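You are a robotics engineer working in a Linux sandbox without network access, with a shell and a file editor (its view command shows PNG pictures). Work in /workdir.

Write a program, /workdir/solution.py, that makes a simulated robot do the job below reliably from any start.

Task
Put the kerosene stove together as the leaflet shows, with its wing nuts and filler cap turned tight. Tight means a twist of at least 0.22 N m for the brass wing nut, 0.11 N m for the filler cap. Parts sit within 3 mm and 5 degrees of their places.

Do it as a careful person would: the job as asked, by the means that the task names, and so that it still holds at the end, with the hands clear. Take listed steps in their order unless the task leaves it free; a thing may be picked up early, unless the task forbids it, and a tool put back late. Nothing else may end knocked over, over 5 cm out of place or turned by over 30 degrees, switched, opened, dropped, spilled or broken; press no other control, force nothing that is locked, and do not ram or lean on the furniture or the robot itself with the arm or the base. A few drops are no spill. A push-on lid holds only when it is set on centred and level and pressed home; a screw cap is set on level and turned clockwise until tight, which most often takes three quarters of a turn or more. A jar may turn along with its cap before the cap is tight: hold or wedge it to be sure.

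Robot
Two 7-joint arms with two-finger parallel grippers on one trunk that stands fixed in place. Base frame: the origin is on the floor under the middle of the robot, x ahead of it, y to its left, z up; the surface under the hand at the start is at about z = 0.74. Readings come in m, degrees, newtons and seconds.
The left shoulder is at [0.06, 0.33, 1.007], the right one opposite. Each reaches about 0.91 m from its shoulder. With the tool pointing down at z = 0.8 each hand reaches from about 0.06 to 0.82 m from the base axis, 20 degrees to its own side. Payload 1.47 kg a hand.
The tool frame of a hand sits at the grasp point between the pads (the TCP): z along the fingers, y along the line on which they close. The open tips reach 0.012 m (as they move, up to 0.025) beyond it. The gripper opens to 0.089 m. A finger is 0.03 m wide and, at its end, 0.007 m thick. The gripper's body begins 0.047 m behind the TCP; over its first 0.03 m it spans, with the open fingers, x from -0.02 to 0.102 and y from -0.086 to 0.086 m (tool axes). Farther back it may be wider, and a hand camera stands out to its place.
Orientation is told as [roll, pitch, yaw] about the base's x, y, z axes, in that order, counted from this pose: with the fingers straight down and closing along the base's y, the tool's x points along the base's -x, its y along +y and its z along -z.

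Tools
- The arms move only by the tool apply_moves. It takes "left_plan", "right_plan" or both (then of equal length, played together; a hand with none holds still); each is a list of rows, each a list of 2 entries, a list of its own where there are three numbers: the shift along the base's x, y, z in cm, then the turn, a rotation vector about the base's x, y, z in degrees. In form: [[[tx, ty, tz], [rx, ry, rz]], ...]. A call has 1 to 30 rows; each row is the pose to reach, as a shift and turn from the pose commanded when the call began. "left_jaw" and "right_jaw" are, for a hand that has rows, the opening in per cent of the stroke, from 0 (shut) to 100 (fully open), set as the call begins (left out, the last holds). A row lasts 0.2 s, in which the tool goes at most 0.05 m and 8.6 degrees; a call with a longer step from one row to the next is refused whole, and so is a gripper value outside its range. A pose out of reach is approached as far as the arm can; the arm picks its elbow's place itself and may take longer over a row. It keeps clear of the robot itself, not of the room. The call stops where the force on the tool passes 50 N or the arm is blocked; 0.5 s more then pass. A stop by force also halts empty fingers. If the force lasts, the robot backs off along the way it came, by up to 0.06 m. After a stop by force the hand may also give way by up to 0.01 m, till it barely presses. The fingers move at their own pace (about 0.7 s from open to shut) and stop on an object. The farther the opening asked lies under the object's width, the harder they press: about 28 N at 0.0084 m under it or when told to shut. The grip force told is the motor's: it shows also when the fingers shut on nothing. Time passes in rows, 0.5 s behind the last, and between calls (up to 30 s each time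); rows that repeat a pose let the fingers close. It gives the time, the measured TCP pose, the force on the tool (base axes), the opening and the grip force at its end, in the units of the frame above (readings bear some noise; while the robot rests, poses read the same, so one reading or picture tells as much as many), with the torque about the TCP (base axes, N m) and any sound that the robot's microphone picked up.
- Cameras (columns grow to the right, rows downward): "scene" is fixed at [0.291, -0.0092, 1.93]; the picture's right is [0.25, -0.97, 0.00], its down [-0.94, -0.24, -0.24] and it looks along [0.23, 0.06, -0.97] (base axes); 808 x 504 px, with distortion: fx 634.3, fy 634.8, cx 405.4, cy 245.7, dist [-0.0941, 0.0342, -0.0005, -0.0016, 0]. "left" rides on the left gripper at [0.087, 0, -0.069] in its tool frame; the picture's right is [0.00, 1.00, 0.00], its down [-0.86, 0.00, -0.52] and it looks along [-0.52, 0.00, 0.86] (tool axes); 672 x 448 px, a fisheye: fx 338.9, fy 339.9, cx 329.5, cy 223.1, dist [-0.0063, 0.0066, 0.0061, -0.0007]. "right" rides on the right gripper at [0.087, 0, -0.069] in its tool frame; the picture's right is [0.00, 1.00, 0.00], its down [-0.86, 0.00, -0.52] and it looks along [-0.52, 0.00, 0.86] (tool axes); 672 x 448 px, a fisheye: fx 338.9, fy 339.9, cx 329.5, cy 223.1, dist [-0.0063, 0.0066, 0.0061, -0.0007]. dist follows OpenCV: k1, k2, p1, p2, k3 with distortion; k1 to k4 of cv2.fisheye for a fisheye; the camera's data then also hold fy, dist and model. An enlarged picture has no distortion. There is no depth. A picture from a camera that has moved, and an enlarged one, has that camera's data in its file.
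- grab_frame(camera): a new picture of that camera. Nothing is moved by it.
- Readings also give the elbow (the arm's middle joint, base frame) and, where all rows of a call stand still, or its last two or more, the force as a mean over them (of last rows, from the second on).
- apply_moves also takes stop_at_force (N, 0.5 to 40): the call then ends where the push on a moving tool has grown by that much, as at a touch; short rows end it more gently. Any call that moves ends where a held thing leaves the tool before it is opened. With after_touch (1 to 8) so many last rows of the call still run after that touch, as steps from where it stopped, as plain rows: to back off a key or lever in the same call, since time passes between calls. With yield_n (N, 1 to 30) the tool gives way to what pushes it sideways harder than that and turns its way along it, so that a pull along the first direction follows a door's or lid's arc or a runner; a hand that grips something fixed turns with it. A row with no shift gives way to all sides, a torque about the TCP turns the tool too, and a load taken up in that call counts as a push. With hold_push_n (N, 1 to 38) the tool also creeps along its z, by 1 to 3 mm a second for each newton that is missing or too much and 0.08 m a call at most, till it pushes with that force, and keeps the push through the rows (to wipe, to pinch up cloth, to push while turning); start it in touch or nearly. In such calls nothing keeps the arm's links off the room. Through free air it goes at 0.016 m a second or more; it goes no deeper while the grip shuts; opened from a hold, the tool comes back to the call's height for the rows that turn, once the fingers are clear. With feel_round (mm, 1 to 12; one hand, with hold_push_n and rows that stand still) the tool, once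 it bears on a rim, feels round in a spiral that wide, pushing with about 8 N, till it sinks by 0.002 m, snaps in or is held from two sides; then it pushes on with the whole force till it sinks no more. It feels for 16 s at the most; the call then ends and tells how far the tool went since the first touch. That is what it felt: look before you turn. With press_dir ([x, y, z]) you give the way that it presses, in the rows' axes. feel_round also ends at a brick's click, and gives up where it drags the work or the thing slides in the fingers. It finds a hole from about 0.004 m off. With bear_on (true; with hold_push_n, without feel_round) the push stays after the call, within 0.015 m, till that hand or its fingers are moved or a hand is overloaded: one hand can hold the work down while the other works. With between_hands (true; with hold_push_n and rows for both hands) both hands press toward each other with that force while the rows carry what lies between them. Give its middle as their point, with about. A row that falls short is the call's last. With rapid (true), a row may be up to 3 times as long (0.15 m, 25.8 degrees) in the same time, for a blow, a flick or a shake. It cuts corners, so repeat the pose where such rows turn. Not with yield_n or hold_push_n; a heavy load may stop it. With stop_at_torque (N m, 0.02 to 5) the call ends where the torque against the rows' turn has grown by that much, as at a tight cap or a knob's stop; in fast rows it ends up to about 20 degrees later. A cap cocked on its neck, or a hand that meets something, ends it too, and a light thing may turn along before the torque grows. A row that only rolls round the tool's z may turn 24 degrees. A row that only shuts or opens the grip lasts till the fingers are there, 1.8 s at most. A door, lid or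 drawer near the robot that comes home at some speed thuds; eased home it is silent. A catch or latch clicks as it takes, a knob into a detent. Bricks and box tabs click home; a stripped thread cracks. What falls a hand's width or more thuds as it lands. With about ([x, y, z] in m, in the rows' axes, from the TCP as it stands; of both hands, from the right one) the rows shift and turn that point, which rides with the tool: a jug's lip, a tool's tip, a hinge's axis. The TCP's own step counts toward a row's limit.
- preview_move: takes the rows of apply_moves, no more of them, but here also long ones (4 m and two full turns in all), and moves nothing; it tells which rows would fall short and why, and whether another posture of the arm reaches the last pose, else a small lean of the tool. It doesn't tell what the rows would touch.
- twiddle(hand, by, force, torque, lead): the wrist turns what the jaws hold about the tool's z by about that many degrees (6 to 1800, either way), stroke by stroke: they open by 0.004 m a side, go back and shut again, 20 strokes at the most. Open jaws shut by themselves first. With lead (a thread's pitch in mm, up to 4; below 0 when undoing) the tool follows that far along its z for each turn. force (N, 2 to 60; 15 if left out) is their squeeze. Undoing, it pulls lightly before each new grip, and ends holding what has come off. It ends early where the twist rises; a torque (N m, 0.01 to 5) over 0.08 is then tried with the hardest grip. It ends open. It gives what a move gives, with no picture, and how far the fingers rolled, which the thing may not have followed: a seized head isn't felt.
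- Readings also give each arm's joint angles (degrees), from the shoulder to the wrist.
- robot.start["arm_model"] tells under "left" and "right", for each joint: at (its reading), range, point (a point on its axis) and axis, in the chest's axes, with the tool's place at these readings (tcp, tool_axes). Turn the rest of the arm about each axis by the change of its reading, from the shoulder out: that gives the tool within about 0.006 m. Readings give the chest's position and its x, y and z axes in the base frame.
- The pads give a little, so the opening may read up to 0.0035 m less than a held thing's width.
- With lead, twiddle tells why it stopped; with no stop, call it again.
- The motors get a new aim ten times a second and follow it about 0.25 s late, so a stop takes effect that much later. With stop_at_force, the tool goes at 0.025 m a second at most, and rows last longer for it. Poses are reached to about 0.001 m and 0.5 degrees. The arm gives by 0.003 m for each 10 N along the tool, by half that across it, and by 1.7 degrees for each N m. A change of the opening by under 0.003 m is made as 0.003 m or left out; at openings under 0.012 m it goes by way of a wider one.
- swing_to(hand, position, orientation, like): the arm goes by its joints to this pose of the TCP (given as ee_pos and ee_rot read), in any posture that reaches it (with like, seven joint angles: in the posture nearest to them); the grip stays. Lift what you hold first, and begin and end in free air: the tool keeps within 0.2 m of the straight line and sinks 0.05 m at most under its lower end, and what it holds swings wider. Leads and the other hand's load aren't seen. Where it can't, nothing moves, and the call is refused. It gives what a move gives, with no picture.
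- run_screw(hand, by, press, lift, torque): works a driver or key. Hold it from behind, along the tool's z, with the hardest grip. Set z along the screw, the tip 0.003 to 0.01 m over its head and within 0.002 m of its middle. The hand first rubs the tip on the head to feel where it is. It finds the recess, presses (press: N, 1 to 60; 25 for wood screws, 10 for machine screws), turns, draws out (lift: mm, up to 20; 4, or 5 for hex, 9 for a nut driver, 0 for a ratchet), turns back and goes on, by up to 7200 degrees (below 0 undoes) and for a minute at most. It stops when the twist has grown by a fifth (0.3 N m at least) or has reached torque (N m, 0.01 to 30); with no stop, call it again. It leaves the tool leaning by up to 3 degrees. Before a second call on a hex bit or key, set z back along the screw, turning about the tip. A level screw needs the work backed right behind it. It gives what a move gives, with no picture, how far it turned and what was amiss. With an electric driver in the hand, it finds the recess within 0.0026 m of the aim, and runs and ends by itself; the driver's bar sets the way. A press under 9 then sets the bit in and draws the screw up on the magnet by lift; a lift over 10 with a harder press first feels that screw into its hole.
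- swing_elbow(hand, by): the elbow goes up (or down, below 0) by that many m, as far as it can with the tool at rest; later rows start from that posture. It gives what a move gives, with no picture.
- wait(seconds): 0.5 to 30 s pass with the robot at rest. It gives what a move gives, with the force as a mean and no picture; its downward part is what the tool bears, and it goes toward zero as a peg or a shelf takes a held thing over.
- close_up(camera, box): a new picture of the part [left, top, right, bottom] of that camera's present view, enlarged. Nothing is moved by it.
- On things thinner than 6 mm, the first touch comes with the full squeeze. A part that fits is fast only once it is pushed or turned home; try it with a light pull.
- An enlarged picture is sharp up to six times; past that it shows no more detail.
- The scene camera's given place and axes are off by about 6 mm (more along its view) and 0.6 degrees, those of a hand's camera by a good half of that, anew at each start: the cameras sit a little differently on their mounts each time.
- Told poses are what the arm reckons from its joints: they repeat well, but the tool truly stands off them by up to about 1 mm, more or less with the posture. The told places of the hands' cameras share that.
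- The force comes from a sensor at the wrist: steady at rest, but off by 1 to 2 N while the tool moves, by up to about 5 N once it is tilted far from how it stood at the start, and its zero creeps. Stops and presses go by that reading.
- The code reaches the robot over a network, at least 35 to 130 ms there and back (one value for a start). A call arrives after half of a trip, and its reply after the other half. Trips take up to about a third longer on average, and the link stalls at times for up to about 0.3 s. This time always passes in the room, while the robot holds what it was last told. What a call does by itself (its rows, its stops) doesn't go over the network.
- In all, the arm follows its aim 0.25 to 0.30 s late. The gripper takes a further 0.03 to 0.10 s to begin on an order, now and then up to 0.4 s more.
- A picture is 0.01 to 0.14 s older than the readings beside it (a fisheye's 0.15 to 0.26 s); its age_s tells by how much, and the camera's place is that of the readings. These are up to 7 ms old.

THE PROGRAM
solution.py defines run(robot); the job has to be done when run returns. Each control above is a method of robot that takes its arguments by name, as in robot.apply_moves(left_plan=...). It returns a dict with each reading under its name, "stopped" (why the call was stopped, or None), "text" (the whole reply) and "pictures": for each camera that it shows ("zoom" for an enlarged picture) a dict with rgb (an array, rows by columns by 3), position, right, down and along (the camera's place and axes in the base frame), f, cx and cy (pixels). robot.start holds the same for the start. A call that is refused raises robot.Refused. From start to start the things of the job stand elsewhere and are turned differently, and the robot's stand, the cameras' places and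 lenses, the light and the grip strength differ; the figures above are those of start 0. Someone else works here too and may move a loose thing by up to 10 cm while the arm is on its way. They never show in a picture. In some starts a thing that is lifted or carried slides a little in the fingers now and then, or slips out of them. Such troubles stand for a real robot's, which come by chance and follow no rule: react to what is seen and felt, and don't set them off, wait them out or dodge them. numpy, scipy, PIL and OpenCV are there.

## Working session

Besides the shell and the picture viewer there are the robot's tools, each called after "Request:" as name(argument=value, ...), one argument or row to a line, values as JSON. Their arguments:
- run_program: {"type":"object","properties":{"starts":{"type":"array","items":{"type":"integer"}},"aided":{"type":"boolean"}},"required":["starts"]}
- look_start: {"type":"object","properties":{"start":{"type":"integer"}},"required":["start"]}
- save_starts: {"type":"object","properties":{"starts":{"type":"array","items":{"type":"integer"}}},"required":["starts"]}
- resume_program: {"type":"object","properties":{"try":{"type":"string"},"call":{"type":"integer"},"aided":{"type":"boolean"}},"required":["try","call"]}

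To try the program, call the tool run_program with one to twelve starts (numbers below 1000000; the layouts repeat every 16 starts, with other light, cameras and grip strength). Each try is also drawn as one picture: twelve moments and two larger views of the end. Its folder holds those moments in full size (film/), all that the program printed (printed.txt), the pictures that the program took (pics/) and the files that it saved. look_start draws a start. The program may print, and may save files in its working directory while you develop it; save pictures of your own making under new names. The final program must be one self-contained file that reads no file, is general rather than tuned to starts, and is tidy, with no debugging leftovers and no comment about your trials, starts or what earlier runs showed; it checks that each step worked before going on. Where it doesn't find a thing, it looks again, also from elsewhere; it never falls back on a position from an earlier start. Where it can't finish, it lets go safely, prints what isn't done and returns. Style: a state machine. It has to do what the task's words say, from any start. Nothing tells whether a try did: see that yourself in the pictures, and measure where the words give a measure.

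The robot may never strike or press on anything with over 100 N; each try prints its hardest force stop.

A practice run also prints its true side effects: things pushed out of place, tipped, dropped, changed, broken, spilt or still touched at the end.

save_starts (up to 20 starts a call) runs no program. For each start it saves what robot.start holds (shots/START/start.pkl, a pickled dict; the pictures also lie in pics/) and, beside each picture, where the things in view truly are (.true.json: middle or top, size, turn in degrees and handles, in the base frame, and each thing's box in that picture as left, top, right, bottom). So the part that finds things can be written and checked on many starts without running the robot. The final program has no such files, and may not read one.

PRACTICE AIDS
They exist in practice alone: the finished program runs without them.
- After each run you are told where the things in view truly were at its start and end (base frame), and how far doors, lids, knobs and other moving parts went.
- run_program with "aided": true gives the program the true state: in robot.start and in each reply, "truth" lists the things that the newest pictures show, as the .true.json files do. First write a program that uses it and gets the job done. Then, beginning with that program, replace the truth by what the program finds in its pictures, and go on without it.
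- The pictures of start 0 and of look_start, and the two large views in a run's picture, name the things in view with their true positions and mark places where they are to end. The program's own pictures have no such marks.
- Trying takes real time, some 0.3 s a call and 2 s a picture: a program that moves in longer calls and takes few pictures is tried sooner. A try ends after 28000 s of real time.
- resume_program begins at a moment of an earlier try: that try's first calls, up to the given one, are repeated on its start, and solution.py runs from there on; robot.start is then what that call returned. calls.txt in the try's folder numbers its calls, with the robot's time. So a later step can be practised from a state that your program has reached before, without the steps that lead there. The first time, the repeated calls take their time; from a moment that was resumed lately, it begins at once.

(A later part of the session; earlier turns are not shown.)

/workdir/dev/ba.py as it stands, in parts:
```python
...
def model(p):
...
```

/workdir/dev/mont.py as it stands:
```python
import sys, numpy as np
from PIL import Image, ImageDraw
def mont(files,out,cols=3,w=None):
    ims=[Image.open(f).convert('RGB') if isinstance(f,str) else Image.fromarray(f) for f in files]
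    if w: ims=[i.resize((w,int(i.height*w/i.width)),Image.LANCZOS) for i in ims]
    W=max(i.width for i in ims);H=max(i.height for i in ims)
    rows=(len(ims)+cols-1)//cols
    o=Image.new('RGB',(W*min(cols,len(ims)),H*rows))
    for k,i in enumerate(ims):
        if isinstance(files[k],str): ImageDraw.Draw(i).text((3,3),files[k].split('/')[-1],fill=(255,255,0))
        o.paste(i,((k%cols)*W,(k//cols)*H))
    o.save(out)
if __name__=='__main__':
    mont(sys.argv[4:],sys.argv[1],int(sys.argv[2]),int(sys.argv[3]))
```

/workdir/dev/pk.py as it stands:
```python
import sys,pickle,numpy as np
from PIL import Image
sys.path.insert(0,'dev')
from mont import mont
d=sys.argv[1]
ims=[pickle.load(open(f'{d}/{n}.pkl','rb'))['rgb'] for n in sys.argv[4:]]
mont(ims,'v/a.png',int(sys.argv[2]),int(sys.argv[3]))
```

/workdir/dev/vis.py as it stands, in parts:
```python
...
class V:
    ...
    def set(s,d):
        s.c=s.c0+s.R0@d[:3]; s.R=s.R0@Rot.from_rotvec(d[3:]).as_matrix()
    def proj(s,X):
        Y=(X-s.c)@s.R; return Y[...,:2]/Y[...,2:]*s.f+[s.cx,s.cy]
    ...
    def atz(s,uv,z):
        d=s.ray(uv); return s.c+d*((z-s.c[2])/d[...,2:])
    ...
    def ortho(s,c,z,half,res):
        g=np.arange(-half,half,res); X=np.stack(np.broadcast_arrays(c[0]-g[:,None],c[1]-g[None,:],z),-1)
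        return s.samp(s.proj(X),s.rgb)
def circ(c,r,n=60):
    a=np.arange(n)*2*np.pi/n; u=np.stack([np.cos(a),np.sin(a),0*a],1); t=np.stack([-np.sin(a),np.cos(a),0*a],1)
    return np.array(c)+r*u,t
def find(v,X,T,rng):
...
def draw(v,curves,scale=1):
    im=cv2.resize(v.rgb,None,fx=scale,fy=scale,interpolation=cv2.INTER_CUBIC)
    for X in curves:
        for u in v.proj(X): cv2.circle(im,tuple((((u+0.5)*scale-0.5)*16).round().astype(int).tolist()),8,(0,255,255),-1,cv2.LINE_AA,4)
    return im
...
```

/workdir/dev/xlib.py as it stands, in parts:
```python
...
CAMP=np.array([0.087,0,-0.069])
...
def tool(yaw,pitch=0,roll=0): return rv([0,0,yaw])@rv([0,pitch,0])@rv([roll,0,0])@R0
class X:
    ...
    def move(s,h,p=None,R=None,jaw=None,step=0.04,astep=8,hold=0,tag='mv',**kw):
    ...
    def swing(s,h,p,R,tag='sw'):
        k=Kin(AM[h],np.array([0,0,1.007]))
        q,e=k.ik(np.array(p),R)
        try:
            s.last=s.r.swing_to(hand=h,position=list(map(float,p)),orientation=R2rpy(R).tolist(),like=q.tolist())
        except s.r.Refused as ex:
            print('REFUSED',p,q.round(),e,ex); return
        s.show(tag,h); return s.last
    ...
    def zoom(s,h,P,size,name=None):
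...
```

View /workdir/v/a.png

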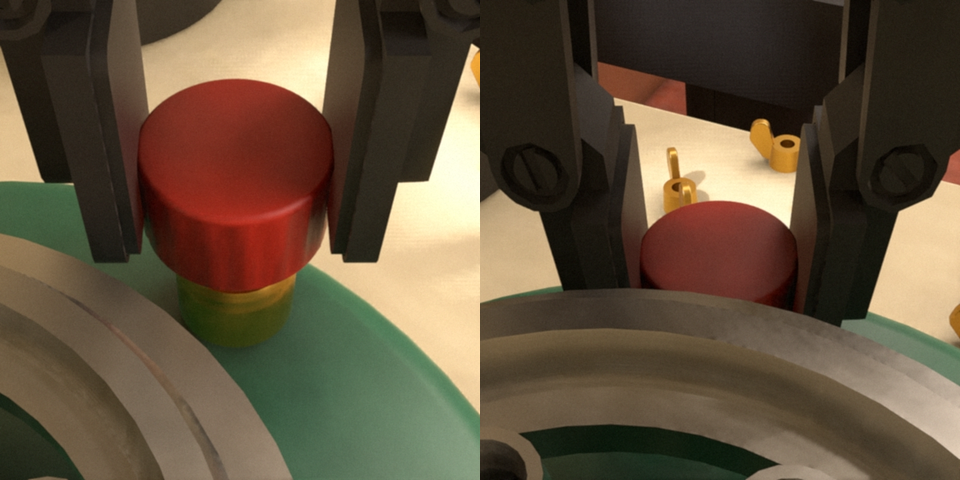

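```bash
cd /workdir; cat > dev/e7.py <<'EOF'
def run(robot):
    x=X(robot); h='left'
    x.show=lambda *a:0
    def shots(h,name,T,size,views):
        for k,(yaw,tilt,dist) in enumerate(views):
            R=tool(yaw,31.2-tilt); p=np.array(T)-dist*(R@np.array([-0.5175,0,0.8557]))-R@CAMP
            if x.swing(h,[p[0],p[1],max(p[2],1.03)],R) is None: continue
            x.move(h,p,R,hold=2); x.zoom(h,T,size,f'{name}{k}')
            x.move(h,[p[0],p[1],max(p[2],1.03)])
    x.swing('right',[0.3,-0.55,1.1],tool(-150))
    shots(h,'plate',[0.565,0.492,0.746],0.13,[(-180,5,0.33),(-100,40,0.33),(-30,55,0.35)])
    shots(h,'nut',[0.319,0.118,0.749],0.025,[(-70,5,0.2),(-270,68,0.2)])
    x.swing(h,[0.3,0.45,1.1],tool(-90))
    h='right'
    x.swing(h,[0.5,-0.2,1.1],tool(-90))
    T=np.array([0.564,0.18,0.84])
    shots(h,'tank',T,0.08,[(-320,45,0.36),(-280,45,0.36),(-240,60,0.36)])
    shots(h,'ring',[0.605,-0.1,0.76],0.11,[(-180,2,0.3),(-270,45,0.3),(-265,72,0.4),(-20,55,0.35)])
    shots(h,'spreader',[0.531,-0.257,0.754],0.035,[(-150,5,0.25),(-225,60,0.2),(-225,76,0.22)])
    shots(h,'narrow',[0.434,-0.197,0.774],0.045,[(-200,5,0.25),(-200,50,0.25)])
    shots(h,'wide',[0.505,-0.381,0.779],0.07,[(-200,5,0.25),(-200,50,0.25)])
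    shots(h,'chim',[0.384,-0.048,0.782],0.085,[(-200,5,0.3),(-270,50,0.3)])
EOF
cat dev/xlib.py dev/kin.py dev/e7.py > solution.py
```

```text
(no output)
```

Request:
run_program(
  starts=[0],
)

```text
start 0: the program ran to its end; ended at 122 s after 81 calls; force stops 0; side effects: none; picture: runs/012_start0/film.png
truly, at the start (base frame, m): stove tank middle [0.564, 0.18, 0.845], turned -74.0 degrees; stove wick middle [0.374, 0.5, 0.778], turned -93.0 degrees; stove wick middle [0.372, 0.468, 0.778], turned -93.0 degrees; stove wick middle [0.371, 0.436, 0.778], turned -93.0 degrees; stove wick middle [0.369, 0.404, 0.778], turned -93.0 degrees; stove wick middle [0.368, 0.372, 0.778], turned -93.0 degrees; stove wick middle [0.366, 0.34, 0.778], turned -93.0 degrees; fuel dipstick middle [0.347, 0.596, 0.746], turned -128.0 degrees; narrow flame sleeve middle [0.434, -0.197, 0.774], turned -118.0 degrees; flame spreader middle [0.531, -0.257, 0.754], turned 176.0 degrees; wide flame sleeve middle [0.505, -0.381, 0.779], turned 106.0 degrees; stove chimney middle [0.384, -0.048, 0.782], turned -88.0 degrees; stove top plate middle [0.565, 0.492, 0.746], turned 102.0 degrees; pan ring middle [0.605, -0.1, 0.76], turned -84.0 degrees; brass wing nut middle [0.392, 0.222, 0.749], turned -74.0 degrees; brass wing nut middle [0.366, 0.089, 0.749], turned -141.0 degrees
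truly, at the end (base frame, m): stove tank middle [0.564, 0.18, 0.845], turned -74.0 degrees; stove wick middle [0.374, 0.5, 0.778], turned -93.0 degrees; stove wick middle [0.372, 0.468, 0.778], turned -93.0 degrees; stove wick middle [0.371, 0.436, 0.778], turned -93.0 degrees; stove wick middle [0.369, 0.404, 0.778], turned -93.0 degrees; stove wick middle [0.368, 0.372, 0.778], turned -93.0 degrees; stove wick middle [0.366, 0.34, 0.778], turned -93.0 degrees; fuel dipstick middle [0.347, 0.596, 0.746], turned -128.0 degrees; narrow flame sleeve middle [0.434, -0.197, 0.774], turned -118.0 degrees; flame spreader middle [0.531, -0.257, 0.754], turned 176.0 degrees; wide flame sleeve middle [0.505, -0.381, 0.779], turned 106.0 degrees; stove chimney middle [0.384, -0.05, 0.782], turned -88.0 degrees; stove top plate middle [0.565, 0.492, 0.746], turned 102.0 degrees; pan ring middle [0.605, -0.1, 0.76], turned -84.0 degrees; brass wing nut middle [0.392, 0.222, 0.749], turned -74.0 degrees; brass wing nut middle [0.366, 0.089, 0.749], turned -141.0 degrees
REFUSED [np.float64(0.6650907163148594), np.float64(0.004905743169131477), 1.03] [19. 47.  0. 44. 27. 94. 80.] 0.02586036339828559 it found no way there; nothing moved
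REFUSED [np.float64(0.6038902798655307), np.float64(-0.32989027986553077), 1.03] [-13.  60.   0.  22.  31. 134.  47.] 0.024947946050876562 it found no way there; nothing moved
```

```bash
cd /workdir; ls runs/012_start0; cp runs/011_start0/dip*.pkl runs/012_start0/; python3 dev/pk.py $(ls -d runs/* | tail -1) 3 0 ring0 ring2 ring3 spreader2 nut1 dip0
```

```text
calls.txt
chim0.pkl
chim1.pkl
film
film.png
narrow0.pkl
narrow1.pkl
nut0.pkl
nut1.pkl
pics
plate0.pkl
plate1.pkl
plate2.pkl
printed.txt
ring0.pkl
ring1.pkl
ring2.pkl
ring3.pkl
solution.py
spreader0.pkl
spreader1.pkl
tank0.pkl
tank1.pkl
wide0.pkl
wide1.pklTraceback (most recent call last):
  File "/workdir/dev/pk.py", line 6, in <module>
    ims=[pickle.load(open(f'{d}/{n}.pkl','rb'))['rgb'] for n in sys.argv[4:]]
                     ~~~~^^^^^^^^^^^^^^^^^^^^^
FileNotFoundError: [Errno 2] No such file or directory: 'runs/012_start0/spreader2.pkl'
```

View /workdir/v/a.png

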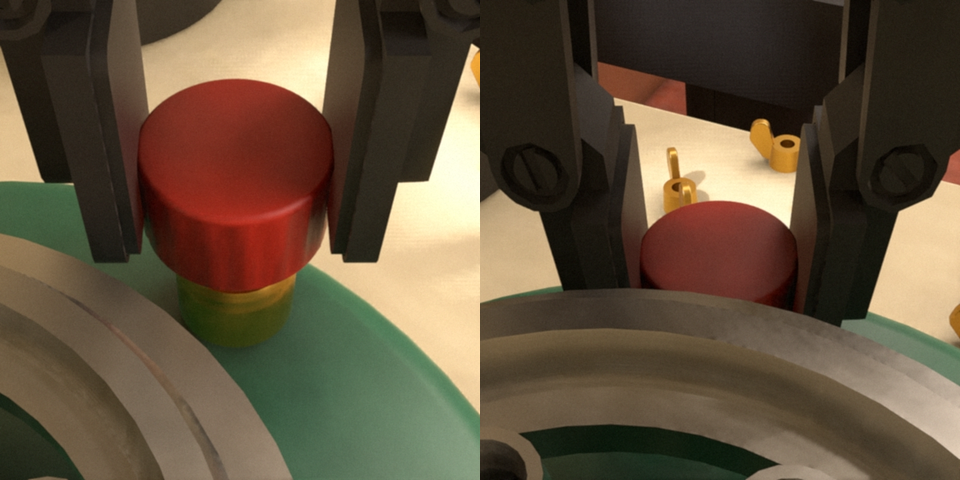

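```bash
cd /workdir; python3 dev/pk.py runs/012_start0 3 0 ring0 ring2 ring3 spreader1 nut1 dip0
```

```text
(no output)
```

View /workdir/v/a.png

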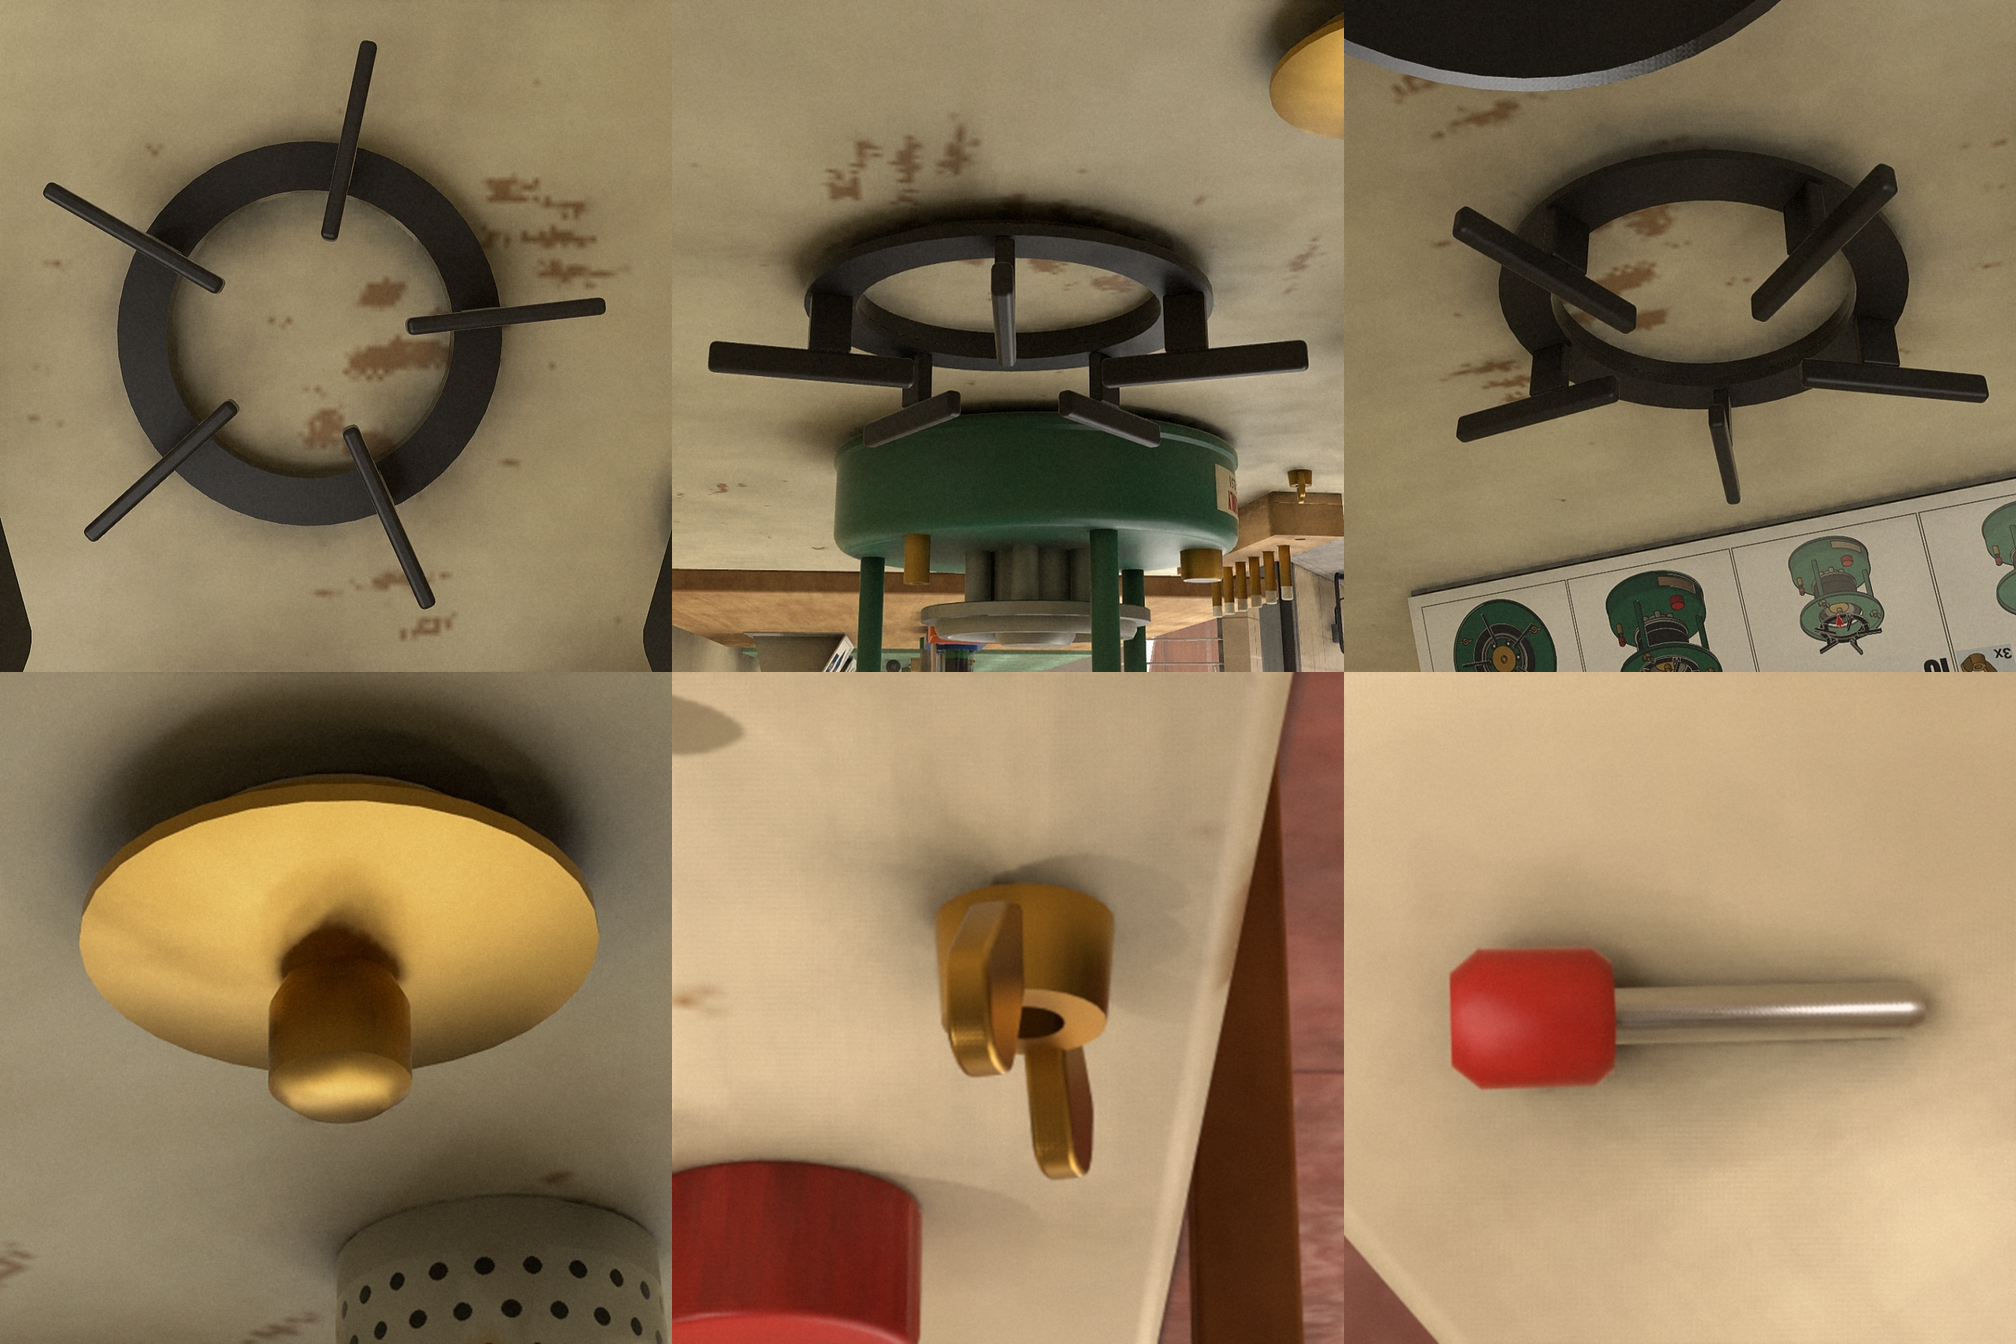

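```bash
cd /workdir; cat > dev/t.py <<'EOF'
import sys; sys.path.insert(0,'dev')
from vis import *; from mont import mont
d='runs/012_start0/'
L=np.array([0.59,-0.99,-0.59,-0.62,-6.4,3.61])*1e-3
def tank(x=0.5642,y=0.18,yaw=-74.26):
    C=[]
    def at(R,az,z): a=np.radians(yaw+az); return np.array([x+R*np.cos(a),y+R*np.sin(a),0.74+z])
    C+=[circ(at(0,0,.1102),.019),circ(at(0,0,.0982),.064,120),circ(at(0,0,.1062),.0488,90),circ(at(0,0,.0982),.041,90),circ(at(.093,-90,.0762),.0104,30),circ(at(.0945,30,.0842),.0066,24)]
    for k in range(6): C+=[circ(at(.034,60*k,.1012),r,24) for r in(.0073,.0053)]
    for k in range(3): C+=[circ(at(.096,90+120*k,.19),.007,24)]
    return C
def fit(vs,model,x,cal=None,rngs=(10,6,4,3,2,2),prior=None):
    x=np.array(x,float)
    def mk(x):
        if cal is None:
            for v in vs: v.set(x*1e-3)
        else:
            for v in vs: v.set(cal)
        C=model(x); return np.vstack([c[0] for c in C]),np.vstack([c[1] for c in C])
    for rng in rngs:
        X,T=mk(x); M=[find(v,X,T,rng) for v in vs]
        def res(x):
            X,T=mk(x); return np.concatenate([((v.proj(X[ok])-uv[ok])*n[ok]).sum(1) for v,(uv,n,ok) in zip(vs,M)]+([x/prior] if prior else []))
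        s=least_squares(res,x,loss='cauchy',f_scale=rng/4,max_nfev=20); x=s.x
    print(x.round(2),np.median(np.abs(s.fun)).round(2)); return x,[draw(v,[mk(x)[0]]) for v in vs]
x,ims=fit([V(d+f'tank{k}.pkl') for k in (0,1)],lambda x:tank(),np.zeros(6),rngs=(14,10,6,4,3,2,2),prior=3); Rc=x*1e-3
out=ims[:1]
def rings(x,*rz): return [circ([x[0]/1e3,x[1]/1e3,0.74+z/1e3],r/1e3,90) for r,z in rz]
for n,x0 in (('narrow',[434,-197,26,22.7,68]),('wide',[505,-381,46,43,78]),('chim',[384,-50,60,57,84])):
    print(n); x,ims=fit([V(d+f'{n}{k}.pkl') for k in (0,1)],lambda x:rings(x,(x[2],x[4]),(x[3],x[4])),x0,Rc,(5,4,3,2,2)); out+=ims[1:]
print('ring'); x,ims=fit([V(d+f'ring{k}.pkl') for k in (0,1,2,3)],lambda x:rings(x,(x[2],x[4]),(x[3],x[4])),[601.5,-98,70,52,10],Rc); out+=ims[2:3]
vs=[V(d+f'ring{k}.pkl') for k in (0,2)]; [v.set(Rc) for v in vs]; c=x[:2]/1e3
for uv in [(368,42),(329,238),(604,304),(409,326),(428,606),(349,428),(88,538),(234,403),(46,188),(221,289)]:
    D=vs[0].atz(uv,0.781)[:2]-c; print(np.hypot(*D).round(4),np.degrees(np.arctan2(D[1],D[0])).round(1),end=' | ')
print('width',np.linalg.norm(vs[0].atz((348,100),.781)-vs[0].atz((365,103),.781)))
print('spreader'); x,ims=fit([V(d+f'spreader{k}.pkl') for k in (0,1)],lambda x:rings(x,(x[2],x[3])),[531,-257,28,9],Rc,(15,10,6,3,2)); out+=ims[1:]
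def plate(x):
    C=rings(x,(x[2],x[4]),(x[3],x[4]),(x[5],x[6]))
    for k in range(3):
        a=np.radians(x[7]+120*k); C.append(circ([(x[0]+x[8]*np.cos(a))/1e3,(x[1]+x[8]*np.sin(a))/1e3,0.74+x[6]/1e3],x[9]/1e3,24))
    return C
print('plate'); x,ims=fit([V(d+f'plate{k}.pkl') for k in (0,1,2)],plate,[565,492,120.5,117,12,61,3,102+90,96,4],L,(6,4,3,2,2)); out+=ims[2:]
v=V(d+'nut0.pkl'); v.set(L); out.append(v.ortho([0.319,0.118],0.749,0.021,0.0000625))
v=V(d+'dip0.pkl'); v.set(L); 
for a,b,z in [((107,347),(271,343),.7475),((271,343),(583,335),.745),((190,278),(190,415),.7475),((450,312),(450,368),.744)]: print('dip',np.linalg.norm(v.atz(a,z)-v.atz(b,z)))
mont(out,'v/a.png',4,500)
EOF
python3 dev/t.py
```

```text
[-0.4   1.67 -1.87 -1.6   0.69  5.94] 0.49
narrow
[ 433.58 -196.51   26.07   22.94   67.02] 0.38
wide
[ 505.66 -379.97   46.15   43.08   77.16] 0.21
chim
[384.42 -48.67  60.26  57.2   82.74] 0.15
ring
[604.12 -92.87  71.79  53.63  10.01] 0.75
0.1004 -10.5 | 0.034 -8.5 | 0.0985 -83.5 | 0.0321 -83.1 | 0.0996 -157.3 | 0.0327 -159.4 | 0.1029 131.3 | 0.0351 128.8 | 0.103 60.6 | 0.0355 62.2 | width 0.005772208597438253
spreader
[ 530.59 -256.5    28.01    8.65] 0.4
plate
[564.7  491.68 120.53 117.5   12.21  62.22   1.53 191.46  95.91   3.06] 0.31
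dip 0.017477091655763864
dip 0.03361869719238213
dip 0.014648773450188455
dip 0.006086433029375314
```

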